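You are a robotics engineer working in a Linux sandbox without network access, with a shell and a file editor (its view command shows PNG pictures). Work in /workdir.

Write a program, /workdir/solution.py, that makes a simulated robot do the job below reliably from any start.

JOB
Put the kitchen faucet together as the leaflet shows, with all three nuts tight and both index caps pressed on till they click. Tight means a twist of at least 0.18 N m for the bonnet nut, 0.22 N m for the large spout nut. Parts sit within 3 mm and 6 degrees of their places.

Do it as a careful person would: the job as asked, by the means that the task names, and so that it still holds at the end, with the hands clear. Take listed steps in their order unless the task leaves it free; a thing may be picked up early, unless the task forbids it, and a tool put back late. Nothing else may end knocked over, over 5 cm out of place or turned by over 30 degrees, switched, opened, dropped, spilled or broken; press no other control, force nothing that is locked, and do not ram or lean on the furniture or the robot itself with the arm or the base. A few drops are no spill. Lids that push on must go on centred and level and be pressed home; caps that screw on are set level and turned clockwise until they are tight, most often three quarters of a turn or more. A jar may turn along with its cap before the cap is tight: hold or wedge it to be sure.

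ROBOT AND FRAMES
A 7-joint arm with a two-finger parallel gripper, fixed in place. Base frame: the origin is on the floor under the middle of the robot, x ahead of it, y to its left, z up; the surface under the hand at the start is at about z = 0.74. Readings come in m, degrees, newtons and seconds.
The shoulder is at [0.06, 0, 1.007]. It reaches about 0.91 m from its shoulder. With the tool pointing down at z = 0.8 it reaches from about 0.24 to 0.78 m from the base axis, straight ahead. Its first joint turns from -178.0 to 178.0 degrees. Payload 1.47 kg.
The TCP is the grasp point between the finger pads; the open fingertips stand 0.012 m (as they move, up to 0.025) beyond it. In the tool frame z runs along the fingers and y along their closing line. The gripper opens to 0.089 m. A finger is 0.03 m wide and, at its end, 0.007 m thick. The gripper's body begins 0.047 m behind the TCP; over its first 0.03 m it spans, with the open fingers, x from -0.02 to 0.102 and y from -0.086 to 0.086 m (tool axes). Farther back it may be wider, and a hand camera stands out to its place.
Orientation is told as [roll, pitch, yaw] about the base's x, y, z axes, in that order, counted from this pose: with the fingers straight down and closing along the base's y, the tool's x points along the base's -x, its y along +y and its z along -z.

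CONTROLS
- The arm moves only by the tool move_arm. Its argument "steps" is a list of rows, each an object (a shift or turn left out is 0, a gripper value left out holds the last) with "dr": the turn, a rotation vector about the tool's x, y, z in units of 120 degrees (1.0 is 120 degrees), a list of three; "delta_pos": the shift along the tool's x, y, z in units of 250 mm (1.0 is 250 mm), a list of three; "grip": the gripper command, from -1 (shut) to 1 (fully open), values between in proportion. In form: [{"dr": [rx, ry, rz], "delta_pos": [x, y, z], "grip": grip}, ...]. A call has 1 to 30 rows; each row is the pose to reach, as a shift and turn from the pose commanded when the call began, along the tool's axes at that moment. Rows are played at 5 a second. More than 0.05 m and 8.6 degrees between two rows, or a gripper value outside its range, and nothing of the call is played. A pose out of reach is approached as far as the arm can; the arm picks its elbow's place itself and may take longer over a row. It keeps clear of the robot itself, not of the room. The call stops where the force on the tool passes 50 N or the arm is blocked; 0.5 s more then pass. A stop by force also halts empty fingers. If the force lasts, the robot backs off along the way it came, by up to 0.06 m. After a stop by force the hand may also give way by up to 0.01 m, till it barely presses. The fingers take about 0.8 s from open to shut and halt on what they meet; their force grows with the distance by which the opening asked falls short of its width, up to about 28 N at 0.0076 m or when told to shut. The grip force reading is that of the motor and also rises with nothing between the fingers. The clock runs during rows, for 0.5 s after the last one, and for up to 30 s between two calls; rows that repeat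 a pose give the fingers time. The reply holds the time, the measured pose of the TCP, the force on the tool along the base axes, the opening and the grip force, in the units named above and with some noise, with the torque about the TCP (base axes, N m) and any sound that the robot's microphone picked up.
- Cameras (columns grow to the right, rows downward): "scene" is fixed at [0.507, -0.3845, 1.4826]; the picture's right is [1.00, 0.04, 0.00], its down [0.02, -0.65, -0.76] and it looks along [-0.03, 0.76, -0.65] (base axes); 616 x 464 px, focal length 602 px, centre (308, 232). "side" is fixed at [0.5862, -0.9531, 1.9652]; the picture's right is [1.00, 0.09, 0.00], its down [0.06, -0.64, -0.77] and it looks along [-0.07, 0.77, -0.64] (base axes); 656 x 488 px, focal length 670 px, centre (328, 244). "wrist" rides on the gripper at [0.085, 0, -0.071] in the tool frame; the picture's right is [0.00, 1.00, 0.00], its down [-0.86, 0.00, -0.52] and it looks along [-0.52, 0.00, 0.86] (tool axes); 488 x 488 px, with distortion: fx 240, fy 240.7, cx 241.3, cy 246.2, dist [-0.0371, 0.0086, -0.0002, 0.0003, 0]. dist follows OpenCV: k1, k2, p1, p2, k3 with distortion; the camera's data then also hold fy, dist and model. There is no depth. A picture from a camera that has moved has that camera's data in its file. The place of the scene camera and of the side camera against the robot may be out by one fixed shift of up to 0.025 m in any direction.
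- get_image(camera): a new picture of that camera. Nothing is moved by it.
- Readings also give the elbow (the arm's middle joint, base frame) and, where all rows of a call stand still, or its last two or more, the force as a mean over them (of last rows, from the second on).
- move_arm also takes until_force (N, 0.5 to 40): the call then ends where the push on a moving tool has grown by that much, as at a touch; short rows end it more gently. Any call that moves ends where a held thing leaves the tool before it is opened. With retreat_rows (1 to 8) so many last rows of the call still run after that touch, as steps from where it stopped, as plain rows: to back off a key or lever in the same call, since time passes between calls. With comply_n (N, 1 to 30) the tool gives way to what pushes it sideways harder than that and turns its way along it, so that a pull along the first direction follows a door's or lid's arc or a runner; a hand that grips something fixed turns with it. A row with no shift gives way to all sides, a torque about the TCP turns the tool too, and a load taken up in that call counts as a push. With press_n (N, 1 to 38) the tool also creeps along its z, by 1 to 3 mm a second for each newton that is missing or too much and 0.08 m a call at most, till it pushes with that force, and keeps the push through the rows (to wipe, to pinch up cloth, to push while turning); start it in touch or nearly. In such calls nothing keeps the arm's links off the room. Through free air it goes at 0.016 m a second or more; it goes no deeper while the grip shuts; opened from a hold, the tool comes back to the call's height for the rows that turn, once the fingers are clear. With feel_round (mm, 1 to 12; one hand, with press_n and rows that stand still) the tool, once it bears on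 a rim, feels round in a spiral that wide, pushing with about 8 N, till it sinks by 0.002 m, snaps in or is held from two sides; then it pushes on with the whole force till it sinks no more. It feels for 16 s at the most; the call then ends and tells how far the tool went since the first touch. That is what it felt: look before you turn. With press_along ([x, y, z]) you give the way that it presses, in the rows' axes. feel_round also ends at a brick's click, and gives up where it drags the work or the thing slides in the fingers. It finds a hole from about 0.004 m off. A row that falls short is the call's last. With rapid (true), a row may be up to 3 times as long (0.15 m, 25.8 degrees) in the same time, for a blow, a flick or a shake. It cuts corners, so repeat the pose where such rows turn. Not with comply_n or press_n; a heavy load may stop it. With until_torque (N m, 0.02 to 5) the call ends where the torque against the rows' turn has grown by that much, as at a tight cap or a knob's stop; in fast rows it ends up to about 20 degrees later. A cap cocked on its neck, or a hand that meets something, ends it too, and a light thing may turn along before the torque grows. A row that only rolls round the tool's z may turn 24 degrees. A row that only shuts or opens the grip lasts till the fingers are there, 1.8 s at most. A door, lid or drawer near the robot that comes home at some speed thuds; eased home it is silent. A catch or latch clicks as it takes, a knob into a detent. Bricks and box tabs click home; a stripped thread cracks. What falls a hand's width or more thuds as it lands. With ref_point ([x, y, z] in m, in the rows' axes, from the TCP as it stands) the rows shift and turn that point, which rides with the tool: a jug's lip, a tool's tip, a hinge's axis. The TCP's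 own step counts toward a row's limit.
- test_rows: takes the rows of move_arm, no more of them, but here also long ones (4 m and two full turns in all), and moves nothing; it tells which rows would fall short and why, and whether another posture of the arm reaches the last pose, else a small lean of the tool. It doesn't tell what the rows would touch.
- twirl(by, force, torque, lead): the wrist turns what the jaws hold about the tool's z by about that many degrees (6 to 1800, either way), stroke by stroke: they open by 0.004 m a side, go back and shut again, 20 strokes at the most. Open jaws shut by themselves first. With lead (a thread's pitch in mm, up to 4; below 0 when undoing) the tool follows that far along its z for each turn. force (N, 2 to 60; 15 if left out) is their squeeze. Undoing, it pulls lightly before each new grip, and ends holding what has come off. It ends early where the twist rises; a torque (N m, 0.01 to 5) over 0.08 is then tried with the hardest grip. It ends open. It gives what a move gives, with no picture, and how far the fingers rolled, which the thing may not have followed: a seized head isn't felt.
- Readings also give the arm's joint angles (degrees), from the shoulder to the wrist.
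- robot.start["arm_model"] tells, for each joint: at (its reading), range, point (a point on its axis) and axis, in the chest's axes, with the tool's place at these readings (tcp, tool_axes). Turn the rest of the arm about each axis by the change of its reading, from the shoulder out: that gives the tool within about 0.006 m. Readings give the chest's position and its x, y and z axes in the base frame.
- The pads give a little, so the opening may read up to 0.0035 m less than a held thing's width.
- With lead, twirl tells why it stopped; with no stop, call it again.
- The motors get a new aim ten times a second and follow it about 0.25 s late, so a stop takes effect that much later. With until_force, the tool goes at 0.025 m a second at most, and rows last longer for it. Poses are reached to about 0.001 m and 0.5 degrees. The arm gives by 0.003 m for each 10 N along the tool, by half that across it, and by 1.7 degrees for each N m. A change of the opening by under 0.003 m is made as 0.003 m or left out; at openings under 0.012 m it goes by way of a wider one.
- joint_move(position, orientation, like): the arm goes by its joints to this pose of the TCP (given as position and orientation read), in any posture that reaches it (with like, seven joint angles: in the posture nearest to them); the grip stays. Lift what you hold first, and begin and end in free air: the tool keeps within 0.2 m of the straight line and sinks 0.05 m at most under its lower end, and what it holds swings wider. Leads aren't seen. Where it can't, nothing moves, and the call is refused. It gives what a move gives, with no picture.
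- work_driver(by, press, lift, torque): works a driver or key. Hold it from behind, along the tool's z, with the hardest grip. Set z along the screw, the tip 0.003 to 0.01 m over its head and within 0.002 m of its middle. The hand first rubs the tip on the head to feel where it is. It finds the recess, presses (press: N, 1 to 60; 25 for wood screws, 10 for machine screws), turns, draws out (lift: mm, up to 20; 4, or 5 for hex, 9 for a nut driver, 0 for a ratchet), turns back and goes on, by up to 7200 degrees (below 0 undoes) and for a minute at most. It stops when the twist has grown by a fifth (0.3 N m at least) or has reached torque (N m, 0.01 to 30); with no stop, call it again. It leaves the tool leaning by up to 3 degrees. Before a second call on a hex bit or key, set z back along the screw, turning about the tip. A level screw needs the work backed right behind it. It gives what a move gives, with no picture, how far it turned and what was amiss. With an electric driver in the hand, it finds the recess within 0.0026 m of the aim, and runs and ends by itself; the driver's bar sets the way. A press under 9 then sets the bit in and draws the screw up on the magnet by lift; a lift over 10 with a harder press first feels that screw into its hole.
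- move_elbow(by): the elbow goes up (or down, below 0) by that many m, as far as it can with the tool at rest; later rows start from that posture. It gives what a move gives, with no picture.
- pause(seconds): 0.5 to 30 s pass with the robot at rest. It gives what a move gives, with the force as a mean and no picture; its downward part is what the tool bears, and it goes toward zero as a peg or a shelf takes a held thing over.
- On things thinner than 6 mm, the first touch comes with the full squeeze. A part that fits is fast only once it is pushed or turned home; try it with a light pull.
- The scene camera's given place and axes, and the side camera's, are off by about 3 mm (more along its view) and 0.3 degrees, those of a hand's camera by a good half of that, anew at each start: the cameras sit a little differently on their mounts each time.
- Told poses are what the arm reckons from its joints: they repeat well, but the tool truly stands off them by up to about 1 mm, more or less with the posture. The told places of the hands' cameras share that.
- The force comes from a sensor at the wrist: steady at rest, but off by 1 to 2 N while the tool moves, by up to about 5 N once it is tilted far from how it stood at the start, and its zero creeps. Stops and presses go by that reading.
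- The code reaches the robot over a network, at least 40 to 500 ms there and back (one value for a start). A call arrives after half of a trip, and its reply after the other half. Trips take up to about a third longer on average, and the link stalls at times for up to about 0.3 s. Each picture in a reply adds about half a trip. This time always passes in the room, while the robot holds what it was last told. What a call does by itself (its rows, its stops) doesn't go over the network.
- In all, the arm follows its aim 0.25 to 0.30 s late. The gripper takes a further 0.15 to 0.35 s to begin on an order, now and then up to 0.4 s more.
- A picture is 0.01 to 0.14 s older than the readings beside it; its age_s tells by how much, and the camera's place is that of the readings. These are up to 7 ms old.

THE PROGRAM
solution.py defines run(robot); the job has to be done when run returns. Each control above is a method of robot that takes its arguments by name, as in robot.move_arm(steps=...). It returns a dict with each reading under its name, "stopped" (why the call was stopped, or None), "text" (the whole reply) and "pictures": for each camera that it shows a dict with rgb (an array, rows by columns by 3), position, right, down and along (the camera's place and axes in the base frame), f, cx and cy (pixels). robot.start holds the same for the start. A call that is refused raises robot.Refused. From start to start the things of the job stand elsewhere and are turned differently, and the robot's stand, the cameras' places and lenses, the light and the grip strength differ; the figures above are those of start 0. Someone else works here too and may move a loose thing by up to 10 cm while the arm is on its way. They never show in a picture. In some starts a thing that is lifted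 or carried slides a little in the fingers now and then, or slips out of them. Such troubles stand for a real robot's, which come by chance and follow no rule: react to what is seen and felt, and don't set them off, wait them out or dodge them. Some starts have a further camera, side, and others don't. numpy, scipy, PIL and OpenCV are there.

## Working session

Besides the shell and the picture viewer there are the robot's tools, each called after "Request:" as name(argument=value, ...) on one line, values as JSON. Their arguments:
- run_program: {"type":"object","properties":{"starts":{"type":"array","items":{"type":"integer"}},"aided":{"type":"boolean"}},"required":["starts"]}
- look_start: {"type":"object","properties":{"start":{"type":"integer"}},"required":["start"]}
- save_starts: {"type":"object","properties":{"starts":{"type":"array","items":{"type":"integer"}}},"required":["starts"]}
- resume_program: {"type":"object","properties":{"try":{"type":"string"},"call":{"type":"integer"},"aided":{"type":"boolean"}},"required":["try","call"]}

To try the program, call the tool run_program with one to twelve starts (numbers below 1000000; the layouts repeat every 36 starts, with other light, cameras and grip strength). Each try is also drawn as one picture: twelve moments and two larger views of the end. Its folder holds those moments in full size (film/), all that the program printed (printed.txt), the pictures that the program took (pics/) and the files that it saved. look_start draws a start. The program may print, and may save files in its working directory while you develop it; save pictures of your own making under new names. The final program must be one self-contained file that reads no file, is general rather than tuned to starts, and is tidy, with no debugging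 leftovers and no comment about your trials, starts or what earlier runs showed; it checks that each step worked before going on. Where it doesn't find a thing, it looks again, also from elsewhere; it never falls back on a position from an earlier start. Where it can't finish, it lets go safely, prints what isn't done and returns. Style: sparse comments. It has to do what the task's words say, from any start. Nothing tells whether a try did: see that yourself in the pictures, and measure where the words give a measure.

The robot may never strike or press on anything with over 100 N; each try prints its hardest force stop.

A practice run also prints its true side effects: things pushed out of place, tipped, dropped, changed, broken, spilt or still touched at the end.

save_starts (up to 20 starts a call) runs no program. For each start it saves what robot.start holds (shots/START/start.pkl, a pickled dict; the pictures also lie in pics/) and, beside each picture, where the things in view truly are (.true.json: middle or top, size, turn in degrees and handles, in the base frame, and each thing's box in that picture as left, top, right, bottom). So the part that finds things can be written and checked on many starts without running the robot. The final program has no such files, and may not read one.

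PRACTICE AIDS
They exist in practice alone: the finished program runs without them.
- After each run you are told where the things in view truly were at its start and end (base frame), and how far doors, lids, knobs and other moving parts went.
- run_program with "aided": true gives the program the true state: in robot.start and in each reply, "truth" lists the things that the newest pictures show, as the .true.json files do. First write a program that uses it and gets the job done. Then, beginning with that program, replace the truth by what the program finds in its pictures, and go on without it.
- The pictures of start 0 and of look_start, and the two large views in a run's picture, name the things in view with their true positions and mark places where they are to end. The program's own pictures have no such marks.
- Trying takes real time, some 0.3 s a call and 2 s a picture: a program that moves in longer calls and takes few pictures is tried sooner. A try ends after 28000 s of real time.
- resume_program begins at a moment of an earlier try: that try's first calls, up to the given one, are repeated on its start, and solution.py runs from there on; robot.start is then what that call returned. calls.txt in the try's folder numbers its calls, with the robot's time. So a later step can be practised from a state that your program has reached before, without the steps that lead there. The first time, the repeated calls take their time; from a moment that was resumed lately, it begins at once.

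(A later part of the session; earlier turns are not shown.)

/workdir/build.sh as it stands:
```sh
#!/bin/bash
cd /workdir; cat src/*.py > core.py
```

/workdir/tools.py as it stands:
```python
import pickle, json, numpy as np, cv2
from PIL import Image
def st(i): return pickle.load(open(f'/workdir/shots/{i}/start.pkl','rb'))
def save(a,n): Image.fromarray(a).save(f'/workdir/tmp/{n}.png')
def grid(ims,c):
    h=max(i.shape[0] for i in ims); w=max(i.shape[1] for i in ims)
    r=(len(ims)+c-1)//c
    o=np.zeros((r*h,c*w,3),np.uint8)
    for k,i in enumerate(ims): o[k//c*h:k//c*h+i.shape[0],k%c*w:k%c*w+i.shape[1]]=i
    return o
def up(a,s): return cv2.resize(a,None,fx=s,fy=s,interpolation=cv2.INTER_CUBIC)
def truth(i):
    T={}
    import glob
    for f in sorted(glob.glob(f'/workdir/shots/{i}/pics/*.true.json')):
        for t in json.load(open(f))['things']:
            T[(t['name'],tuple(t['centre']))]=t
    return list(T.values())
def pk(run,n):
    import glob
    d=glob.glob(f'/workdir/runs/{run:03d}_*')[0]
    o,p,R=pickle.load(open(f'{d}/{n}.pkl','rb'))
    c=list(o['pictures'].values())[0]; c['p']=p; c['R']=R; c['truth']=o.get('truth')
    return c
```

```bash
cd /workdir && cat src/d_space.py src/e_arm.py; cat trace_dev.py
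```

```text
# ---------------------------------------------------------------- free space
# A hand pose for planning is (x, y, z, azimuth, tilt); the closing line stays level.

CUBE_EDGES = np.array([np.roll(point, k) for k in range(3) for point in itertools.product((1, -1), (1, -1), np.linspace(-1, 1, 25))])


def pose_of(point, azimuth, tilt):
    radial = heading(point - SHOULDER)
    return np.r_[point, radial + wrap(azimuth - radial), tilt]


def tool_at(pose):
    return Frame(pose[:3], hand_axes(pose[3], pose[4]))


def pose_near(tool):
    ahead = np.cross(UP, tool.R[:, 1])
    return pose_of(tool.p, heading(ahead), np.degrees(np.arctan2(tool.axis @ ahead, -tool.axis[2])))


def moved(pose, by):
    return pose + np.r_[by, 0, 0]


def between(a, b, step=0.008, angle=3.0):
    span = max(np.linalg.norm((b - a)[:3]) / step, np.abs(b - a)[3:].sum() / angle)
    return np.linspace(a, b, int(span) + 2)


def hand_balls(width):
    """The gripper, its camera and the flange as rows of x, y, z, radius."""
    tip, half = tip_reach(width), width / 2
    side = [(x, half + 0.0035, tip - z, 0.0038) for x in (-0.0117, -0.004, 0.004, 0.0117) for z in (0.0035, 0.011)]
    side += [(x, half + 0.007, tip - z, 0.007) for x in (-0.0085, 0, 0.0085) for z in (0.022, 0.035)]
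    side += [(0, half + 0.014, tip - 0.048, 0.016), (0, half + 0.026, tip - 0.061, 0.012)]
    swing = np.arcsin((half - 0.009) / 0.055)
    side += [(0, 0.035 + arm * np.sin(swing + bend), -0.091 + arm * np.cos(swing + bend), 0.0105)
             for arm, bend in ((0.048, 0.42), (0.03, 0.6))]
    side += [(0, 0.033, -0.066, 0.022), (0, 0.011, -0.066, 0.022), (0, 0.025, -0.095, 0.031), (0, 0.018, -0.125, 0.04),
             (0, 0.045, -0.17, 0.013)]
    side += [(-0.044, 0.006, z, 0.014) for z in (-0.086, -0.103, -0.12)]
    side += [(x, 0.007, z, 0.009) for x, z in ((0.0825, -0.08), (0.0935, -0.0735), (0.099, -0.083), (0.088, -0.09))]
    middle = [(0, 0, -0.165, 0.052), (0, 0, -0.205, 0.05), (0, 0, -0.25, 0.058), (0.068, 0, -0.098, 0.01), (0.05, 0, -0.11, 0.01)]
    return np.r_[side, np.array(side) * [1, -1, 1, 1], middle]


def elbow_and_wrist(poses):
    """Where the arm's joints lie with the elbow up, and how far the wrist is from the shoulder."""
    upper, fore = 0.2976, 0.3511
    along = hand_axes(poses[:, 3], poses[:, 4])[:, :, 2]
    flange = poses[:, :3] - 0.247 * along
    inward = SHOULDER - flange
    wrist = flange + 0.076 * unit(inward - (inward * along).sum(1)[:, None] * along)
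    stretch = np.linalg.norm(wrist - SHOULDER, axis=1)[:, None]
    out = (wrist - SHOULDER) / stretch
    ahead = (stretch ** 2 + upper ** 2 - fore ** 2) / (2 * stretch)
    rise = np.sqrt(np.maximum(upper ** 2 - ahead ** 2, 0))
    return SHOULDER + ahead * out + rise * unit(UP - out[:, 2:] * out), wrist, stretch[:, 0]


def within_reach(poses, spare):
    """Whether the arm takes the poses neither stretched out nor with a straight or flipped wrist."""
    elbow, wrist, stretch = elbow_and_wrist(poses)
    fingers, forearm = hand_axes(poses[:, 3], poses[:, 4])[:, :, 2], unit(wrist - elbow)
    side = unit(np.cross(UP, wrist - SHOULDER))
    under = unit(np.cross(side, forearm) - 0.227 * forearm)
    down, aside = (fingers * under).sum(1), np.abs((fingers * side).sum(1))
    bent = (np.hypot(down, aside) > 0.2 + 0.08 * spare) & (down > (0.15 * spare - 0.55) * aside)
    swing = np.abs(poses[:, 3] - heading(poses[:, :3] - SHOULDER))
    return bent & (swing < 171 - 0.6 * np.abs(poses[:, 4]) - 4 * spare) & (stretch > 0.22) & (stretch < 0.647 - 0.002 * spare)


class Solid:
    """A box, or with two half sizes a cylinder, about the origin of a frame."""

    def __init__(self, frame, *half):
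        self.frame, self.half = frame, np.array(half)
        self.top = self.rims()[:, 2].max()

    def distance(self, points):
        q = np.abs(self.frame.into(points))
        if len(self.half) == 2:
            q = np.stack([np.hypot(q[..., 0], q[..., 1]), q[..., 2]], -1)
        q -= self.half
        return np.linalg.norm(np.maximum(q, 0), axis=-1) + np.minimum(q.max(-1), 0)

    def rims(self, margin=0.0):
        half = self.half + margin
        return self.frame.out(np.r_[ring(*half, 12), -ring(*half, 12)] if len(half) == 2 else CUBE_EDGES * half)


class Space:
    """Room for the hand at one opening, with what it carries, among solids."""

    def __init__(self, solids, width, load=None, floor=-1.0):
        self.solids, self.floor = solids, floor
        self.balls = hand_balls(width) if load is None else np.r_[hand_balls(width), load]

    def clearance(self, poses, spare=1):
        """The least gap at each pose, up to 0.03; -1 where the arm can't take the pose."""
        poses = np.atleast_2d(poses)
        axes = hand_axes(poses[:, 3], poses[:, 4])
        hand = poses[:, None, :3] + self.balls[:, :3] @ axes.transpose(0, 2, 1)
        elbow, wrist, _ = elbow_and_wrist(poses)
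        forearm = wrist[:, None] + np.c_[[0, 0.2, 0.4]] * (elbow - wrist)[:, None]
        centres, radii = np.concatenate([hand, forearm], 1), np.r_[self.balls[:, 3], 0.068, 0.06, 0.06]
        lows = centres[..., 2] - radii
        gaps = np.where(within_reach(poses, spare) & (lows.min(1) > self.floor), 0.03, -1.0)
        for solid in self.solids:
            near = (gaps > -1) & (lows.min(1) < solid.top + 0.03)
            if near.any():
                low = lows[near].min(0) < solid.top + 0.03
                gaps[near] = np.minimum(gaps[near], (solid.distance(centres[near][:, low]) - radii[low]).min(1))
        return gaps

    def lowest(self, pose):
        return (tool_at(pose).out(self.balls[:, :3])[:, 2] - self.balls[:, 3]).min()

    def least(self, *poses):
        """The least gap along straight moves through the poses."""
        return self.clearance(np.concatenate([between(a, b) for a, b in zip(poses, poses[1:])]), 0).min()

    def route(self, start, goal, rng, margin=0.018):
        """Poses to pass on the way to the goal, found by growing a tree from each end."""
        ends, weights = np.array([start, goal]), np.array([1, 1, 1, 0.002, 0.003])
        allowed = np.clip(self.clearance(ends, 0) - 0.002, -0.005, margin)

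        def free(a, b):
            poses = between(a, b, 0.015, 5.0)
            away = np.linalg.norm((poses[:, None] - ends) * weights, axis=2)
            needed = np.minimum((allowed + 0.15 * away).min(1), margin)
            return ((self.clearance(poses, 0) >= needed) | (away.min(1) < 0.008)).all()

        def pulled_taut(path):
            for share, k in itertools.product((0.5, 0.4, 0.3, 0.2, 0.1), range(1, len(path) - 1)):
                for aim in (path[k - 1] + path[k + 1]) / 2, path[k - 1], path[k + 1]:
                    via = path[k] + share * (aim - path[k])
                    if free(path[k - 1], via) and free(via, path[k + 1]):
                        path[k] = via
            return path[1:]

        if free(start, goal):
            return [goal]
        trees = [[[start]], [[goal]]]
        for attempt in range(900):
            point = start[:3] + rng.uniform(-0.1, 1.1) * (goal - start)[:3] + rng.normal(0, 0.03 + attempt / 4000, 3)
            point[2] = rng.uniform(ends[:, 2].min(), min(ends[:, 2].max() + 0.04 + attempt / 400, 1.2))
            turn = start[3:] + rng.uniform(0, 1, 2) * (goal - start)[3:] + rng.normal(0, min(attempt / 4, 30), 2)
            via = np.r_[point, turn[0], np.clip(turn[1], -50, 62)]
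            if self.clearance(via)[0] < margin:
                continue
            grown = []
            for tree in trees:
                nearest = min(tree, key=lambda path: np.linalg.norm((path[-1] - via) * weights))
                if free(nearest[-1], via):
                    tree.append(nearest + [via])
                    grown.append(tree[-1])
            if len(grown) == 2:
                rest, path = grown[0][1:] + grown[1][-2::-1], [start]
                while rest:
                    k = next((k for k in range(len(rest) - 1, 0, -1) if free(path[-1], rest[k])), 0)
                    path.append(rest[k])
                    rest = rest[k + 1:]
                return pulled_taut(path)
        raise Failed('no free way for the hand')


# ---------------------------------------------------------------- the arm

class Arm:
    """Tool frames here include the offset between the arm's readings and the hand camera's."""

    def __init__(self, robot):
        self.robot, self.sounds = robot, []
        self.offset, self.offsets = np.zeros(3), []
        self.note(robot.start)

    def note(self, reply):
        turn = Rotation.from_euler('xyz', reply['orientation'], degrees=True).as_matrix()
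        self.tool = Frame(reply['position'] + self.offset, turn @ TOOL_AT_ZERO)
        self.force, self.torque = np.array(reply['force']), np.array(reply['ft_torque'])
        self.width, self.joints = reply['width'], np.array(reply['joint angles'])
        self.elbow, self.stopped, self.text = np.array(reply['elbow']), reply['stopped'], reply['text']
        self.sounds += [row for row in self.text.splitlines() if row.startswith('heard')]

    @property
    def pose(self):
        return pose_near(self.tool)

    def play(self, frames, **options):
        """Passes through tool frames until they are done or the arm is stopped."""
        for first in range(0, len(frames), 30):
            rows = []
            for frame in frames[first:first + 30]:
                step = self.tool.inverse() @ frame
                rows.append({'delta_pos': (step.p / 0.25).tolist(),
                             'dr': (Rotation.from_matrix(step.R).as_rotvec(degrees=True) / 120).tolist()})
            self.note(self.robot.move_arm(steps=rows, **options))
            if self.stopped or 'out of reach' in self.text:
                break

    def glide(self, goal, step=0.02, **options):
        """Goes straight to a tool frame."""
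        shift = goal.p - self.tool.p
        turn = Rotation.from_matrix(goal.R @ self.tool.R.T).as_rotvec(degrees=True)
        n = int(max(np.linalg.norm(shift) / step, np.linalg.norm(turn) / 6)) + 1
        frames = [Frame(self.tool.p + shift * k / n, spin(turn, k / n) @ self.tool.R) for k in range(1, n + 1)]
        self.play(frames + frames[-1:], **options)

    def turn(self, centre, degrees, **options):
        """Turns clockwise about an upright axis."""
        angles = np.linspace(0, degrees, int(abs(degrees) / 7.6) + 2)[1:]
        self.play([self.tool.turned(spin(UP, -angle), centre) for angle in angles], **options)

    def follow(self, path, pace=1.0):
        for goal in path:
            self.play([tool_at(pose) for pose in between(self.pose, goal, 0.04 * pace, 7.0)[1:]])
            if self.stopped:
                raise Failed(f'the arm was stopped: {self.stopped}')
            if np.linalg.norm(self.tool.p - goal[:3]) > 0.006 or np.abs(self.pose - goal)[3:].max() > 3:
                raise Failed('the arm fell short')

    def grip(self, width):
        self.note(self.robot.move_arm(steps=[{'grip': float(np.clip(2 * width / OPEN - 1, -1, 1))}]))

    def press(self, force, rows=10, **options):
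        down = (-UP @ self.tool.R).tolist()
        self.note(self.robot.move_arm(steps=[{}] * rows, press_n=force, press_along=down, **options))

    def rest(self):
        self.note(self.robot.pause(seconds=0.5))

    def raise_elbow(self):
        sag = elbow_and_wrist(self.pose[None])[0][0, 2] - self.elbow[2]
        if sag > 0.02:
            self.note(self.robot.move_elbow(by=float(sag)))

    def unwind(self, pose):
        tool = tool_at(pose)
        radial = heading(tool.p - SHOULDER)
        angles = Rotation.from_matrix(tool.R @ TOOL_AT_ZERO).as_euler('xyz', degrees=True)
        like = [float(radial), 0, 0, 110, 0, 80, float(radial - pose[3])]
        self.note(self.robot.joint_move(position=tool.p.tolist(), orientation=angles.tolist(), like=like))

    def picture(self):
        picture = self.robot.get_image(camera='wrist')['pictures']['wrist']
        told = self.tool.shifted(-self.offset)
        self.offsets.append(picture['position'] - told.out(EYE))
        self.offset = np.median(self.offsets, axis=0)
        self.tool = told.shifted(self.offset)
        return picture
# development wrapper: traces the job and stores its pictures
import sys,pickle,time,traceback; sys.path.insert(0,'/workdir')
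import core
from core import *
np.set_printoptions(suppress=True,linewidth=200,precision=4)
NAMES={'hot cartridge':HOT_CARTRIDGE,'cold cartridge':COLD_CARTRIDGE,'spout bushing':BUSHING,'bonnet nut':BONNET_NUT,'large spout nut':LARGE_NUT,'faucet knob':KNOB,'hot index cap':HOT_CAP,'cold index cap':COLD_CAP}
class Spy:
    def __init__(s,r): s.r=r; s.start=r.start; s.Refused=r.Refused; s.n=0; s.t=0; s.truth=r.start.get('truth'); s.log=open('log.txt','w'); s.job=None; s.drop=None; s.w=.089
    def __getattr__(s,name):
        f=getattr(s.r,name)
        def g(**k):
            if name=='move_arm' and s.drop is not None and s.job.held and 'press_n' not in k and 'grip' not in k['steps'][0]:
                rows=k['steps']
                if s.drop<len(rows):
                    rows=[dict(r) for r in rows+rows[-1:]*8]; i=s.drop; s.drop=None
                    rows[i]['grip']=min(2*(s.w+.008)/.089-1,1); rows[i+3]['grip']=-1; k['steps']=rows[:min(i+7,30)] if i+3<30 else rows[i-5:i+7]
                    print('DROP',s.job.held.shape.name,'#%d'%s.n,file=s.log,flush=True)
                    o=f(**k); s.n+=1; o=s.r.pause(seconds=.5); o['stopped']='the held thing left the tool'; f2=lambda **k:o
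                else: s.drop-=len(rows); f2=f
            else: f2=f
            o=f2(**k); s.n+=1; s.w=o.get('width',s.w)
            if o.get('truth'): s.truth=o['truth']
            if 'time' in o: s.t=o['time']
            if 'position' in o:
                print(s.n,name,len(k.get('steps',[])),{a:b for a,b in k.items() if a not in('steps','press_along','like','position','orientation')},'t%.1f'%s.t,np.array(o['position']),np.array(o['orientation']),'F',np.array(o['force']),'T',np.array(o['ft_torque']),'w',o['width'],o['stopped'],[l for l in o['text'].splitlines() if l.startswith(('heard','felt','out of','fell'))],file=s.log,flush=True)
            else: print(s.n,name,k,file=s.log,flush=True)
            return o
        return g
def make(robot,Base=Job):
    spy=Spy(robot); shots=[]; stack=[]
    class J(Base):
        def view(s):
            pic=s.arm.picture(); v=View(pic,s.arm.tool,s.arm.width); v.correct(s.mount)
            shots.append(dict(pic=pic,p=s.arm.tool.p,R=s.arm.tool.R,w=s.arm.width,tag='/'.join(stack),truth=spy.truth,n=spy.n,aim=getattr(s,'aim',None),mount=(s.mount.p,s.mount.R),
                held=s.held and s.held.shape.name,in_hand=s.held and (s.in_hand.p,s.in_hand.R),deck=s.bench and (s.bench.deck.p,s.bench.deck.R)))
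            return v
        def inspect(s,shapes,point):
            s.aim=point; r=Base.inspect(s,shapes,point)
            print('      seen',r and (r.shape.name,round(lean(r.frame.axis)),round(heading(r.frame.axis)),round(r.score,2)),point,file=spy.log); return r
        def load_has_slid(s):
            stack.append('look_at_load'); old=s.in_hand; r=Base.load_has_slid(s); stack.pop()
            if r: print('SLID',s.held.shape.name,'#%d'%spy.n,((s.in_hand.p-old.p)*1e3).round(1),round(upright_tilt(s.in_hand)-upright_tilt(old),1))
            return r
    def wrapm(name):
        f=getattr(J,name)
        def g(s,*a,**k):
            d=[x.shape.name if isinstance(x,Part) else getattr(x,'name',x) for x in a if isinstance(x,(Part,str,Turned,Spout))]
            stack.append(name); print('  '*len(stack)+'>',name,*d,'#%d t%.0f'%(spy.n,spy.t),file=spy.log,flush=True)
            try: return f(s,*a,**k)
            except Failed as e:
                if not hasattr(e,'said'): e.said=1; print('  '*len(stack)+'!',name,e,file=spy.log,flush=True); e.args=('%s [#%d %s]'%(e,spy.n,name),)
                raise
            except Exception as e:
                if not hasattr(e,'said'): e.said=1; print('EXC',name,'#%d'%spy.n,traceback.format_exc()[-600:])
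                raise
            finally: stack.pop()
        setattr(J,name,g)
    for n,f in vars(Base).items():
        if callable(f) and not isinstance(f,staticmethod) and n in TRACED: wrapm(n)
    job=J(spy); spy.job=job; return job,spy,shots
TRACED='inspect fetch leave take_spout leave_spout free_hand still_there see_spout pull_tight study_table survey pick insert sink press_home tighten set_down fit_spout recover assemble spot_again release find_deck clear_ways right_spout final_check look_at_load'.split()
def go(robot,main=lambda job:job.run()):
    job,spy,shots=make(robot); t=time.process_time()
    try: main(job)
    except Failed as e: print('Stopped:',e,[(s.name,p) for s,p in job.todo][:2])
    except Exception: traceback.print_exc(file=sys.stdout)
    print('calls',spy.n,'time',round(spy.t),'cpu',round(time.process_time()-t),'pics',len(shots))
    pickle.dump(shots,open('shots.pkl','wb'))

def drops(job):
    """drop every part somewhere on its way, then photograph the result"""
    spy=job.robot; rng=np.random.default_rng(int(abs(spy.start['pictures']['scene']['position'][0])*1e6)); job.study_table(); B=job.bench
    for shape,port in STEPS[:-1]:
        L=[p for p in B.parts if p.shape is shape and p.loose and p.frame]
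        if not L: continue
        part=L[0]
        try:
            g=job.plan.grasp(part,port)
            if not g or g.gap<.005: B.parts.remove(part); continue
            n=np.linalg.norm((part.frame.p-B.port(port))[:2])/.02
            spy.drop=int(rng.uniform(1,8+n)); job.pick(part,port); f=FITS[shape]
            seat=job.plan.port_pose(part,job.in_hand,port)[0]; job.travel(moved(seat,UP*(f.entry-f.seat+.015)))
            spy.drop=0; job.arm.glide(job.arm.tool); job.check_hold()
        except Failed as e:
            if 'slipped' not in str(e): print('skip',e)
            else: print('dropped',shape.name,'at',(B.deck.into(job.arm.tool.p)*1e3).round())
        spy.drop=None; B.parts.remove(part); job.withdraw(.14)
    job.open_to(OPEN); spy.mark='drops'
    job.overview(B.deck)
    for x,sw,t in((-.08,0,10),(.08,0,10),(-.06,-80,20),(.06,80,20),(0,0,45)): job.look(B.deck.out([x,0,-.03]),.24,sw,t)
    T=[t for t in spy.truth if t['name'] in NAMES]
    for t in T:
        print(t['name'],(B.deck.into(t['centre'])*1e3+[0,0,78]).round(),t['tilt'])
        if t['centre'][2]>.7 and (t['tilt']>45 or rng.uniform()<.5) and 'cart' not in t['name']: job.look(np.array(t['centre']),.17,rng.uniform(-60,60),10)

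def nuts(job):
    """place and release the large nut many times"""
    rng=np.random.default_rng(1); job.study_table(); B=job.bench; arm=job.arm
    job.assemble(BUSHING,'middle')
    part=[p for p in B.parts if p.shape is LARGE_NUT][0]; f=FITS[LARGE_NUT]; travel=f.entry-f.seat
    job.pick(part,'middle'); seat=job.hover(lambda:job.plan.port_pose(part,job.in_hand,'middle')[0],travel+.015); out=[]
    for k in range(30):
        off=np.r_[rng.normal(0,.0005,2),0]
        job.sink(seat.shifted(off),travel,f.push); z0=arm.tool.p[2]-seat.p[2]
        if k%2: arm.press(8,8,comply_n=1.5)
        if arm.force[2]>3: arm.press(1,8,comply_n=1)
        p=arm.tool.p; F=arm.force; arm.grip(arm.width+.016); d=(arm.tool.p-p)*1e3
        print('AB'[k%2],'z %.1f %.1f'%(z0*1e3,(p[2]-seat.p[2])*1e3),'F',F,'d',d.round(1),arm.stopped or '')
        arm.glide(seat); arm.glide(seat); arm.grip(0); c=B.port('middle')
        for j in range(4):
            arm.turn(c,-20)
            arm.glide(arm.tool.shifted(UP*(travel+.01)),until_force=8)
            if not arm.stopped: break
        else: print('cannot lift',arm.force); arm.grip(.06); break
        if j: print('   needed',j+1)
        arm.glide(seat.shifted(UP*(travel+.015)))

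def dropjob(job):
    """the whole job, with most parts let go once somewhere on the way"""
    spy=job.robot; rng=np.random.default_rng(int(abs(spy.start['pictures']['scene']['position'][0])*1e6)); job.study_table(); job.persist(job.clear_ways,4); B=job.bench; lost=set()
    for shape,port in STEPS[:-1]:
        if (port,'base') in lost and shape in(KNOB,HOT_CAP,COLD_CAP): continue
        L=[p for p in B.parts if p.shape is shape and p.loose]
        n=min([np.linalg.norm((p.frame.p-B.port(port))[:2]) for p in L]+[.4])/.02
        spy.drop=int(rng.uniform(2,9+n)) if rng.uniform()<(.5 if shape.hexagon else .8) else None; t0=spy.n; print('--',shape.name,port,spy.drop,end=': ')
        act=lambda:job.assemble(shape,port)
        ok=job.persist(act,5); spy.drop=None; print('ok' if ok else 'FAILED',spy.n-t0)
        if not ok:
            job.persist(job.free_hand,1); B.parts=[p for p in B.parts if p.frame or p is B.spout]
            if shape in(HOT_CARTRIDGE,COLD_CARTRIDGE,KNOB) : lost.add((port,'base'))
    job.leave()
```

```bash
cd /workdir && ./build.sh && cp solution.py tmp/solution_dev_wrapper.py && cat tmp/solution_dev_wrapper.py && cp core.py solution.py && wc solution.py
```

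```text
import sys; sys.path.insert(0,'/workdir')
import trace_dev
def run(robot): trace_dev.go(robot,trace_dev.dropjob)
 1862 10897 93798 solution.py
```

Request:
run_program(starts=[200,201], aided=false)

```text
start 200: the program ran to its end; ended at 1300 s after 720 calls; force stops 0; side effects: none; picture: runs/026_start200/film.png
truly, at the start (base frame, m): hot cartridge middle [0.346, 0.467, 0.777], turned 15.0 degrees; faucet knob middle [0.481, 0.408, 0.752], turned -163.0 degrees; cold cartridge middle [0.484, 0.624, 0.777], turned -44.0 degrees; faucet knob middle [0.743, 0.158, 0.752], turned -43.0 degrees; spout bushing middle [0.385, 0.359, 0.756], turned -27.0 degrees; gooseneck spout middle [0.816, 0.137, 0.852], turned -45.0 degrees; bonnet nut middle [0.56, 0.275, 0.752], turned 179.0 degrees; hot index cap middle [0.536, 0.379, 0.747], turned 168.0 degrees; bonnet nut middle [0.453, 0.307, 0.752], turned -83.0 degrees; cold index cap middle [0.625, 0.25, 0.747], turned 83.0 degrees; large spout nut middle [0.636, 0.173, 0.751], turned -140.0 degrees
truly, at the end (base frame, m): hot cartridge middle [0.575, 0.436, 0.831], turned 0.0 degrees; faucet knob middle [0.575, 0.436, 0.845], turned -177.0 degrees; cold cartridge middle [0.719, 0.292, 0.831], turned -77.0 degrees; faucet knob middle [0.719, 0.292, 0.845], turned -35.0 degrees; spout bushing middle [0.647, 0.364, 0.812], turned -41.0 degrees; gooseneck spout middle [0.606, 0.321, 0.904], turned -43.0 degrees; bonnet nut middle [0.575, 0.436, 0.821], turned 178.0 degrees; hot index cap middle [0.575, 0.436, 0.865], turned 176.0 degrees; bonnet nut middle [0.719, 0.292, 0.821], turned -80.0 degrees; cold index cap middle [0.719, 0.292, 0.865], turned 112.0 degrees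; large spout nut middle [0.647, 0.364, 0.82], turned -119.0 degrees
truly, parts that move: vise jaw slides from 0 (shut) to 33 (open) mm: 0 at the start, 0 to 0 on the way, 0 at the end
Trouble: the bonnet nut is not under the fingers.

start 201: the program ran to its end; ended at 1788 s after 923 calls; force stops 0; side effects: none; picture: runs/026_start201/film.png
truly, at the start (base frame, m): hot cartridge middle [0.601, 0.421, 0.777], turned -18.0 degrees; faucet knob middle [0.629, 0.251, 0.752], turned 156.0 degrees; cold cartridge middle [0.502, 0.227, 0.777], turned -34.0 degrees; faucet knob middle [0.445, -0.206, 0.752], turned -154.0 degrees; spout bushing middle [0.52, 0.119, 0.756], turned -5.0 degrees; gooseneck spout middle [0.574, -0.23, 0.852], turned -90.0 degrees; bonnet nut middle [0.467, 0.31, 0.752], turned -134.0 degrees; hot index cap middle [0.474, 0.056, 0.747], turned 162.0 degrees; bonnet nut middle [0.713, -0.195, 0.752], turned -20.0 degrees; cold index cap middle [0.562, -0.166, 0.747], turned 160.0 degrees; large spout nut middle [0.442, -0.002, 0.751], turned -176.0 degrees; faucet leaflet middle [0.79, 0.095, 0.873], turned -90.0 degrees
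truly, at the end (base frame, m): hot cartridge middle [0.615, 0.151, 0.831], turned -44.0 degrees; faucet knob middle [0.615, 0.152, 0.845], turned 112.0 degrees; cold cartridge middle [0.615, -0.052, 0.831], turned -66.0 degrees; faucet knob middle [0.615, -0.052, 0.845], turned -110.0 degrees; spout bushing middle [0.615, 0.05, 0.812], turned 2.0 degrees; gooseneck spout middle [0.556, 0.052, 0.904], turned -91.0 degrees; bonnet nut middle [0.615, 0.152, 0.821], turned -149.0 degrees; hot index cap middle [0.615, 0.151, 0.865], turned 167.0 degrees; bonnet nut middle [0.615, -0.052, 0.821], turned -48.0 degrees; cold index cap middle [0.615, -0.052, 0.865], turned -176.0 degrees; large spout nut middle [0.615, 0.05, 0.82], turned -148.0 degrees
truly, parts that move: vise jaw slides from 0 (shut) to 33 (open) mm: 0 at the start, 0 to 0 on the way, 0 at the end; vise crank turns from 0 (shut) to 1980 (open) degrees: 0 at the start, 0 to 0 on the way, 0 at the end
Trouble: the bushing slid off its place.
Trouble: the bonnet nut was not found.
Trouble: the bonnet nut was not found.
```

```bash
cd /workdir && ls runs/026_start201 && ls runs/026_start201/pics | wc -l && ls runs/026_start201/pics | head -80 | tr '\n' ' ' && sed -n 1,5p runs/026_start201/calls.txt && cat show.py ctx.sh crop.py
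```

```text
calls.txt
film
film.png
pics
printed.txt
solution.py
276
000_scene.json 000_scene.png 000_side.json 000_side.png 000_wrist.json 000_wrist.png 005_wrist.json 005_wrist.png 008_wrist.json 008_wrist.png 010_wrist.json 010_wrist.png 013_wrist.json 013_wrist.png 015_wrist.json 015_wrist.png 018_wrist.json 018_wrist.png 020_wrist.json 020_wrist.png 023_wrist.json 023_wrist.png 025_wrist.json 025_wrist.png 028_wrist.json 028_wrist.png 030_wrist.json 030_wrist.png 033_wrist.json 033_wrist.png 035_wrist.json 035_wrist.png 039_wrist.json 039_wrist.png 042_wrist.json 042_wrist.png 046_wrist.json 046_wrist.png 049_wrist.json 049_wrist.png 053_wrist.json 053_wrist.png 056_wrist.json 056_wrist.png 062_wrist.json 062_wrist.png 065_wrist.json 065_wrist.png 069_wrist.json 069_wrist.png 075_wrist.json 075_wrist.png 094_wrist.json 094_wrist.png 098_wrist.json 098_wrist.png 101_wrist.json 101_wrist.png 107_wrist.json 107_wrist.png 126_wrist.json 126_wrist.png 130_wrist.json 130_wrist.png 133_wrist.json 133_wrist.png 139_wrist.json 139_wrist.png 194_wrist.json 194_wrist.png 196_wrist.json 196_wrist.png 198_wrist.json 198_wrist.png 200_wrist.json 200_wrist.png 202_wrist.json 202_wrist.png 205_wrist.json 205_wrist.png 1 1.5 s move_arm
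2 5.5 s joint_move
3 8.2 s move_arm
4 8.5 s get_image
5 13.8 s move_arm
from dev import *
# show.py run_start:call,call ...
ims=[]
for a in sys.argv[1:]:
    d,n=a.split(':'); S=pickle.load(open('runs/'+d+'/shots.pkl','rb'))
    for k in n.split(','):
        c=min(S,key=lambda c:abs(c['n']-int(k))); ims.append(label(c['pic']['rgb'],'%s %d %s'%(d.split('start')[1],c['n'],c['tag'].split('/')[-1])))
    del S
save(tile(ims,3 if len(ims)!=4 else 2),'a')
#!/bin/bash
# ctx.sh run_start call before [after]
L=$(ls -d /workdir/runs/$1)/log.txt; n=$(grep -n "^$2 " $L | head -1 | cut -d: -f1)
sed -n "$((n-$3)),$((n+${4:-1}))p" $L | sed -E "s/ +/ /g; s/move_arm //; s/stopped in row [0-9]+: //; s/the force on the tool changed by as much as was asked.*/TOUCH/; s/; the commanded pose.*//; s/ None \[\]//; s/'//g" | cut -c1-190
from dev import *
# crop.py run:call,call  name  -> zoomed crops round the true place of a part
ims=[]; name=sys.argv[1]; half=int(sys.argv[2])
for a in sys.argv[3:]:
    d,n=a.split(':'); N=[int(k) for k in n.split(',')]; V=shots('runs/'+d,keep=lambda c:c['n'] in N)
    for v in V:
        T=[t for t in v.c['truth'] if name in t['name']]
        t=min(T,key=lambda t:np.linalg.norm(v.tool.p-t['centre'])) if T else None
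        print(d,v.n,t and (t['centre'],t['yaw'],t['tilt']))
        im=draw(v,[],np.array(t['centre']) if t else v.tool.p,half,max(300//(2*half),1)); ims.append(label(im,'%s %d'%(d[-3:],v.n)))
save(tile(ims,4),'a')
```

View /workdir/runs/026_start201/film.png

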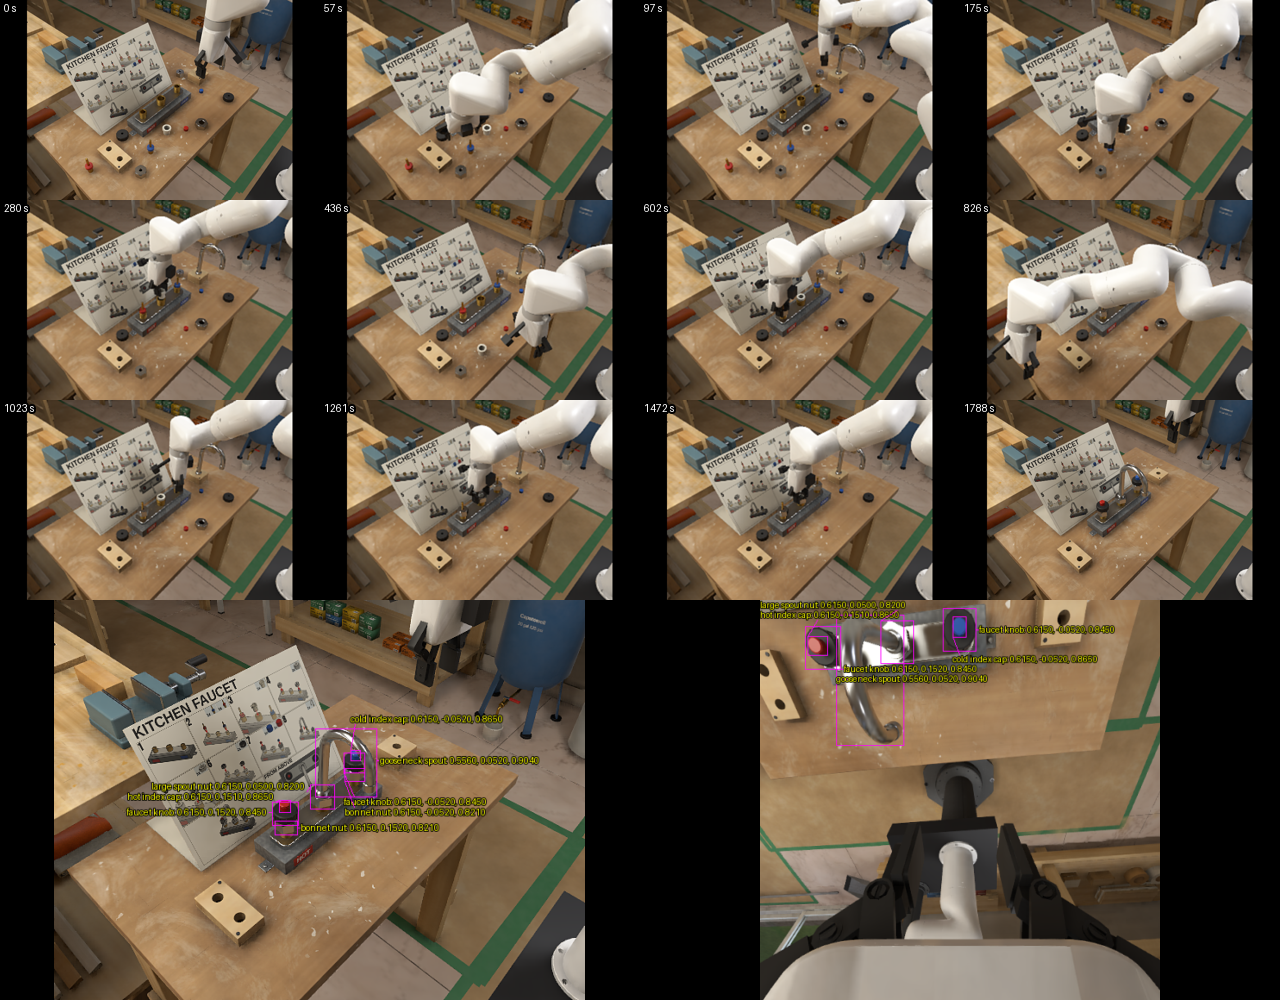

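```bash
cd /workdir && for d in runs/025_*; do echo "=== $d"; cut -c1-170 $d/printed.txt | sed 's/Trouble: //' | tr '\n' '|' | sed 's/|-- /\n-- /g' ; echo; done; cat dev.py | head -60
```

```text
=== runs/025_start72
-- hot cartridge hot 15: the hot cartridge slipped out of the fingers [#55 insert].|the hot cartridge was not found [#77 fetch].|the hot cartridge is not on its port [#101 press_home].|the hot cartridge was not found [#125 fetch].|the hot cartridge was not found [#148 fetch].|FAILED 111
-- cold cartridge cold 16: the cold cartridge slipped out of the fingers [#167 insert].|the cold cartridge was not found [#184 fetch].|the cold cartridge is not on its port [#207 press_home].|the cold cartridge was not found [#226 fetch].|the cold cartridge was not found [#243 fetch].|FAILED 94
-- bushing middle None: ok 24
-- bonnet nut hot 14: the bonnet nut slipped out of the fingers [#286 sink].|the bonnet nut is not under the fingers [#320 still_there].|the bonnet nut is not under the fingers [#355 still_there].|the bonnet nut is not under the fingers [#390 still_there].|the bonnet nut is not under the fingers [#425 still_there].|FAILED 157
-- bonnet nut cold 18: the bonnet nut slipped out of the fingers [#449 sink].|the bonnet nut is not under the fingers [#512 still_there].|the bonnet nut is not under the fingers [#575 still_there].|the bonnet nut is not under the fingers [#639 still_there].|the bonnet nut is not under the fingers [#704 still_there].|FAILED 278
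-- large nut middle None: the large nut slipped out of the fingers [#720 pick].|ok 219|calls 928 time 1757 cpu 243 pics 301|
=== runs/025_start73
-- hot cartridge hot 7: the hot cartridge slipped out of the fingers [#48 insert].|ok 70
-- cold cartridge cold 11: the cold cartridge slipped out of the fingers [#118 insert].|ok 70
-- bushing middle 8: the bushing slipped out of the fingers [#187 insert].|the bushing cannot be gripped where it lies [#208 pick].|the bushing cannot be gripped where it lies [#230 pick].|the bushing cannot be gripped where it lies [#252 pick].|the bushing cannot be gripped where it lies [#274 pick].|FAILED 102
-- bonnet nut hot 13: the bonnet nut slipped out of the fingers [#291 insert].|the bonnet nut did not go into its place [#358 sink].|the bonnet nut did not go into its place [#434 sink].|the bonnet nut did not go into its place [#511 sink].|the bonnet nut did not go into its place [#582 sink].|FAILED 307
-- bonnet nut cold 16: the bonnet nut slipped out of the fingers [#610 insert].|the bonnet nut was not found [#643 fetch].|ok 227
-- large nut middle None: ok 159
-- knob hot 15: the knob slipped out of the fingers [#991 insert].|the knob slid off its place [#1063 sink].|the knob slid off its place [#1136 sink].|the knob did not go into its place [#1212 sink].|the knob did not go into its place [#1285 sink].|FAILED 310
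-- knob cold 4: the knob slipped out of the fingers [#1311 pick].|ok 111
-- cold cap cold 7: the cold cap slipped out of the fingers [#1420 insert].|the cold cap cannot be gripped where it lies [#1469 pick].|the cold cap cannot be gripped where it lies [#1512 pick].|the cold cap cannot be gripped where it lies [#1570 pick].|the cold cap cannot be gripped where it lies [#1618 pick].|FAILED 215|calls 1623 time 3676 cpu 390 pics 445|
=== runs/025_start75
-- hot cartridge hot 13: the hot cartridge slipped out of the fingers [#53 insert].|the fingers met something on the way to the hot cartridge [#87 pick].|the hot cartridge is not under the fingers [#133 still_there].|the fingers met something on the way to the hot cartridge [#168 pick].|the hot cartridge is not under the fingers [#203 still_there].|FAILED 167
-- cold cartridge cold 21: ok 34
-- bushing middle 5: the bushing slipped out of the fingers [#254 insert].|the bushing was not gripped properly [#295 pick].|the bushing cannot be gripped where it lies [#327 pick].|the bushing cannot be gripped where it lies [#363 pick].|the bushing cannot be gripped where it lies [#395 pick].|FAILED 157
-- bonnet nut hot None: ok 155
-- bonnet nut cold None: ok 150
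-- large nut middle None: ok 160
-- knob cold 16: the knob slipped out of the fingers [#876 insert].|ok 99
-- cold cap cold 9: the cold cap slipped out of the fingers [#978 insert].|the cold cap could not be turned upright [#1137 fetch].|the cold cap could not be turned upright [#1294 fetch].|the cold cap could not be turned upright [#1455 fetch].|the cold cap could not be turned upright [#1612 fetch].|FAILED 652|calls 1617 time 3085 cpu 254 pics 369|
=== runs/025_start78
-- hot cartridge hot 8: the hot cartridge slipped out of the fingers [#49 insert].|the hot cartridge is not under the fingers [#84 still_there].|ok 140
-- cold cartridge cold 17: the cold cartridge slipped out of the fingers [#190 insert].|ok 69
-- bushing middle 2: the bushing slipped out of the fingers [#259 pick].|the fingers met something on the way to the bushing [#292 pick].|the bushing is not under the fingers [#328 still_there].|the bushing is not under the fingers [#365 still_there].|the bushing is not under the fingers [#402 still_there].|FAILED 159
-- bonnet nut hot 12: the bonnet nut slipped out of the fingers [#420 insert].|ok 189
-- bonnet nut cold None: ok 161
-- large nut middle 2: the large nut slipped out of the fingers [#767 pick].|ok 195
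-- knob hot 20: the knob slipped out of the fingers [#964 insert].|the knob slipped out of the fingers [#1000 pick].|ok 130
-- knob cold 7: the knob slipped out of the fingers [#1102 insert].|the knob is not where it was [#1125 pick].|ok 104
-- hot cap hot None: ok 25
-- cold cap cold None: ok 26|calls 1237 time 2136 cpu 186 pics 242|
=== runs/025_start79
-- hot cartridge hot None: ok 27
-- cold cartridge cold 19: the cold cartridge slipped out of the fingers [#77 insert].|the cold cartridge was not found [#94 fetch].|the cold cartridge is not on its port [#117 press_home].|the cold cartridge was not found [#136 fetch].|the cold cartridge was not found [#153 fetch].|FAILED 93
-- bushing middle 5: the bushing is not under the fingers [#160 still_there].|the bushing slipped out of the fingers [#192 insert].|the bushing cannot be gripped where it lies [#215 pick].|the bushing cannot be gripped where it lies [#237 pick].|the bushing cannot be gripped where it lies [#259 pick].|FAILED 105
-- bonnet nut hot None: ok 145
-- bonnet nut cold 10: the bonnet nut slipped out of the fingers [#422 insert].|ok 196
-- large nut middle None: the fingers met the large nut [#627 tighten].|the fingers met the large nut [#647 tighten].|the fingers met the large nut [#669 tighten].|the fingers met the large nut [#691 tighten].|the fingers met the large nut [#713 tighten].|FAILED 112
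-- knob hot None: ok 26
-- hot cap hot None: ok 25|calls 769 time 1219 cpu 80 pics 150|
=== runs/025_start81
-- hot cartridge hot 12: ok 30
-- cold cartridge cold 18: the cold cartridge slipped out of the fingers [#84 insert].|the cold cartridge cannot be gripped where it lies [#109 pick].|the cold cartridge cannot be gripped where it lies [#135 pick].|the cold cartridge cannot be gripped where it lies [#161 pick].|the cold cartridge cannot be gripped where it lies [#187 pick].|FAILED 120
-- bushing middle 9: the bushing slipped out of the fingers [#203 insert].|the bushing cannot be gripped where it lies [#224 pick].|the bushing cannot be gripped where it lies [#254 pick].|the bushing cannot be gripped where it lies [#276 pick].|the bushing cannot be gripped where it lies [#298 pick].|FAILED 110
-- bonnet nut hot None: ok 155
-- bonnet nut cold 17: the bonnet nut slipped out of the fingers [#472 sink].|the bonnet nut was not found [#528 fetch].|ok 261
-- large nut middle None: the large nut slipped out of the fingers [#731 insert].|ok 195
-- knob hot 17: the knob slipped out of the fingers [#926 insert].|ok 65
-- hot cap hot 16: the hot cap slipped out of the fingers [#991 insert].|the hot cap cannot be gripped where it lies [#1012 pick].|the hot cap cannot be gripped where it lies [#1042 pick].|the hot cap cannot be gripped where it lies [#1072 pick].|the hot cap cannot be gripped where it lies [#1102 pick].|FAILED 127|calls 1107 time 2168 cpu 281 pics 249|
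=== runs/025_start82
-- hot cartridge hot 5: the hot cartridge slipped out of the fingers [#57 pick].|the hot cartridge is not home [#123 press_home].|the hot cartridge is not home [#151 press_home].|the hot cartridge is not home [#179 press_home].|the hot cartridge is not home [#207 press_home].|FAILED 165
-- cold cartridge cold 13: the cold cartridge slipped out of the fingers [#222 pick].|the cold cartridge slipped out of the fingers [#265 insert].|the cold cartridge is not home [#353 press_home].|the cold cartridge is not home [#380 press_home].|the cold cartridge is not home [#407 press_home].|FAILED 199
-- bushing middle 5: the bushing slipped out of the fingers [#423 insert].|the bushing cannot be gripped where it lies [#447 pick].|the bushing cannot be gripped where it lies [#476 pick].|the bushing cannot be gripped where it lies [#500 pick].|the bushing cannot be gripped where it lies [#525 pick].|FAILED 117
-- bonnet nut hot 14: the bonnet nut slipped out of the fingers [#541 insert].|ok 187
-- bonnet nut cold None: ok 162
-- large nut middle None: ok 159|calls 1038 time 1770 cpu 116 pics 178|
=== runs/025_start84
-- hot cartridge hot None: ok 27
-- cold cartridge cold 2: the cold cartridge slipped out of the fingers [#82 pick].|ok 93
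-- bushing middle 15: ok 41
-- bonnet nut hot None: ok 154
-- bonnet nut cold 12: the bonnet nut slipped out of the fingers [#372 insert].|ok 258
-- large nut middle 16: the large nut slipped out of the fingers [#632 sink].|the large nut is not where it was [#675 spot_again].|the large nut is not on its port [#757 tighten].|the large nut was not found [#792 fetch].|the large nut was not found [#844 fetch].|FAILED 231
-- knob hot 8: the knob slipped out of the fingers [#860 insert].|ok 111
-- knob cold 14: the knob slipped out of the fingers [#979 insert].|the knob was not found [#1032 fetch].|the knob is not on its port [#1109 press_home].|the knob was not found [#1152 fetch].|the knob was not found [#1204 fetch].|FAILED 248
-- hot cap hot 17: the hot cap slipped out of the fingers [#1224 sink].|the hot cap was not found [#1278 fetch].|ok 136|calls 1345 time 2768 cpu 334 pics 352|
import sys; sys.path.insert(0,'/workdir')
from core import *
def true_deck(T):
    S=[t for t in T if 'goose' in t['name']][0]; R=spin(UP,S['yaw'])
    return Frame(np.r_[(R@[-0.279,0.04,0]+S['centre'])[:2],.74],R)
import pickle,glob,time
from tools import save,grid as tile,up
np.set_printoptions(suppress=True,linewidth=200,precision=4)
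def load(d):
    D=pickle.load(open(d+'/data.pkl','rb')); V=[]
    for c in D['views']:
        v=View(c,Frame(c['p'],c['R']),c['w']); v.tag=c['tag']; v.rgb=c['rgb']; V.append(v)
    return Frame(*D['deck']).shifted([0,0,.078]),D['truth'],V
def draw(v,items,centre=None,half=50,s=3):
    im=up(v.rgb,s).copy()
    for sh,fr in items:
        for u in v.edges(sh,fr)[1]: cv2.circle(im,tuple(np.rint((u+.5)*s-.5).astype(int).tolist()),1,(0,255,0),-1)
    if centre is None: return im
    u=((v.pixels(centre))*s).astype(int).clip(0,488*s); h=half*s
    return np.pad(im,((h,h),(h,h),(0,0)))[u[1]:u[1]+2*h,u[0]:u[0]+2*h]
def loadc(d):
    _,T,V=load(d); p,R,mp,mR=pickle.load(open(d+'/cal.pkl','rb'))
    for v in V: v.correct(Frame(mp,mR))
    return Frame(p,R),T,V
NAMES={'hot cartridge':HOT_CARTRIDGE,'cold cartridge':COLD_CARTRIDGE,'spout bushing':BUSHING,'bonnet nut':BONNET_NUT,'large spout nut':LARGE_NUT,'faucet knob':KNOB,'hot index cap':HOT_CAP,'cold index cap':COLD_CAP}
def true_parts(T):
    return [(NAMES[t['name']],Frame(t['centre'],spin(UP,t['yaw'])),t) for t in T if t['name'] in NAMES]
def shots(d,keep=lambda c:True):
    V=[]
    for c in pickle.load(open(d+'/shots.pkl','rb')):
        if not keep(c): continue
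        v=View(c['pic'],Frame(c['p'],c['R']),c['w']); v.correct(Frame(*c['mount'])); v.rgb=c['pic']['rgb']; v.c=c; v.tag=c['tag']; v.n=c['n']; v.tool=Frame(c['p'],c['R']); V.append(v)
    return V
def label(im,t):
    im=im.copy(); cv2.putText(im,t,(3,14),0,.45,(0,0,0),3); cv2.putText(im,t,(3,14),0,.45,(255,255,0),1); return im
```

```bash
cd /workdir && python show.py 025_start73:78,81,84,89,337,340,343,348,991 && ./ctx.sh 025_start73 100 26 14
```

```text
80 4 {until_force: 6} t152.2 [0.4349 0.2221 0.8084] [ -0.3 25.1 -121.3] F [0. 0.1 0.2] T [-0.03 0.03 -0.01] w 0.0191
 > still_there hot cartridge #80 t152
81 get_image {camera: wrist}
82 3 {until_force: 5} t154.9 [0.4359 0.2227 0.7727] [ 0.2 25.4 -121.1] F [0.1 0.2 0.1] T [-0.03 0.03 -0.01] w 0.0191
83 2 {} t156.1 [0.4348 0.2217 0.7728] [ 0.2 24.7 -121.1] F [ 0. -0.1 0. ] T [ 0.01 0.02 -0.01] w 0.0191
 > still_there hot cartridge #83 t156
84 get_image {camera: wrist}
85 1 {} t158.1 [0.4348 0.2217 0.7729] [ 0.2 24.7 -121.1] F [ 0. -0.2 0.1] T [0.02 0.02 0. ] w 0.008
86 5 {} t159.8 [0.4352 0.2225 0.8537] [ -0.2 24.9 -121.3] F [ 0. 0. -0.4] T [-0.01 0.02 -0.01] w 0.008
 > insert hot #86 t160
87 14 {} t163.6 [0.5551 0.3676 0.9143] [ 0. -28.2 -79.8] F [-0.1 0.1 -1.1] T [-0.07 -0.01 -0.03] w 0.008
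88 5 {} t165.4 [0.537 0.3414 0.8995] [ 0.6 -56. -76.3] F [ 0.5 -0.1 0.2] T [ 0.06 0.07 -0.1 ] w 0.008
89 get_image {camera: wrist}
 > sink #89 t165
90 2 {until_force: 6} t167.3 [0.5365 0.3427 0.8872] [ -0.7 -56.5 -74.7] F [-0.1 0.1 -0.3] T [ 0. 0. -0.03] w 0.008
91 3 {until_force: 2.5} t168.8 [0.5365 0.3425 0.8797] [ -0.2 -56.5 -75.2] F [0.2 0.3 0.3] T [-0.01 0. -0.03] w 0.008 TOUCH
92 10 {press_n: 26, feel_round: 3} t181.3 [0.535 0.3447 0.8582] [ 1.3 -60.1 -75.6] F [0.1 0.3 0.1] T [-0.08 0.02 -0.01] w 0.008 it sank and bears again, or is held from two sides
 > release #92 t181
93 1 {} t182.7 [0.535 0.3446 0.8582] [ 1.3 -60.1 -75.6] F [0.1 0.2 0.1] T [-0.02 0. -0.05] w 0.0239
94 4 {} t184.2 [0.5355 0.3447 0.9363] [ 0.4 -60. -74.8] F [-0.1 0.2 0.2] T [-0.01 0. -0.03] w 0.0239
 > press_home hot cartridge #94 t184
95 1 {} t185.7 [0.5355 0.3447 0.9363] [ 0.4 -60. -74.8] F [0.2 0. 0.4] T [ 0.03 0.03 -0.07] w 0.0
96 6 {} t187.8 [0.5418 0.3454 0.9333] [ 0. -37.9 -90.6] F [0.4 0. 0.2] T [-0.01 0.03 -0.06] w 0.0
97 14 {} t191.4 [0.5398 0.3292 0.9233] [ 0. -0.2 -150.6] F [0. 0. 0.3] T [-0.02 -0.01 0. ] w 0.0
98 3 {until_force: 6} t193.3 [0.5394 0.3303 0.9007] [ 0. -0.2 -150. ] F [0.1 0.3 0. ] T [-0.05 0. -0.01] w 0.0
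99 2 {until_force: 3} t194.8 [0.5398 0.3295 0.8924] [ 0.2 0.3 -149.5] F [0.1 0.1 0.3] T [-0.03 0.05 -0.01] w 0.0 TOUCH
100 14 {press_n: 16, comply_n: 2} t198.4 [0.5406 0.3297 0.8922] [ 0.2 1.1 -149.5] F [-1.6 -0.8 16.4] T [-0.08 0.04 -0.01] w 0.0
101 14 {press_n: 26, comply_n: 2} t202.0 [0.5404 0.3295 0.8922] [ 0.1 1.5 -149.5] F [-1.6 -0.9 26.2] T [-0.07 0.03 -0.01] w 0.0
102 3 {} t203.3 [0.5345 0.3262 0.9083] [ 0.1 -1.3 -150.2] F [0.2 0.2 0. ] T [-0.03 0.02 -0.01] w 0.0
 > assemble cold cartridge cold #102 t203
 > fetch cold cartridge cold #102 t203
 > pick cold cartridge cold #102 t203
103 1 {} t205.1 [0.5345 0.3264 0.9084] [ 0.1 -1.3 -150.2] F [0.3 0.1 0.2] T [-0.03 0.03 -0.01] w 0.0319
104 1 {} t206.2 [0.5227 0.3412 0.9146] [ 0. -1.4 -148.8] F [-0.2 0.1 0.1] T [-0.02 -0.02 -0.01] w 0.0319
105 6 {} t208.9 [0.389 0.5018 0.8837] [ 0.2 -0.2 -125.1] F [0. 0.2 0.1] T [-0.04 0. -0.01] w 0.0319
 > spot_again cold cartridge #105 t209
106 get_image {camera: wrist}
107 2 {} t211.5 [0.3891 0.5021 0.8849] [ -0.1 0.2 -125.1] F [0.4 0.1 0.2] T [-0.02 0.05 -0.01] w 0.0319
108 3 {until_force: 6} t213.8 [0.3889 0.5023 0.852 ] [ -0.1 0.2 -125.1] F [0.1 0.3 0. ] T [-0.06 0. 0. ] w 0.0319
 > still_there cold cartridge #108 t214
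109 get_image {camera: wrist}
```

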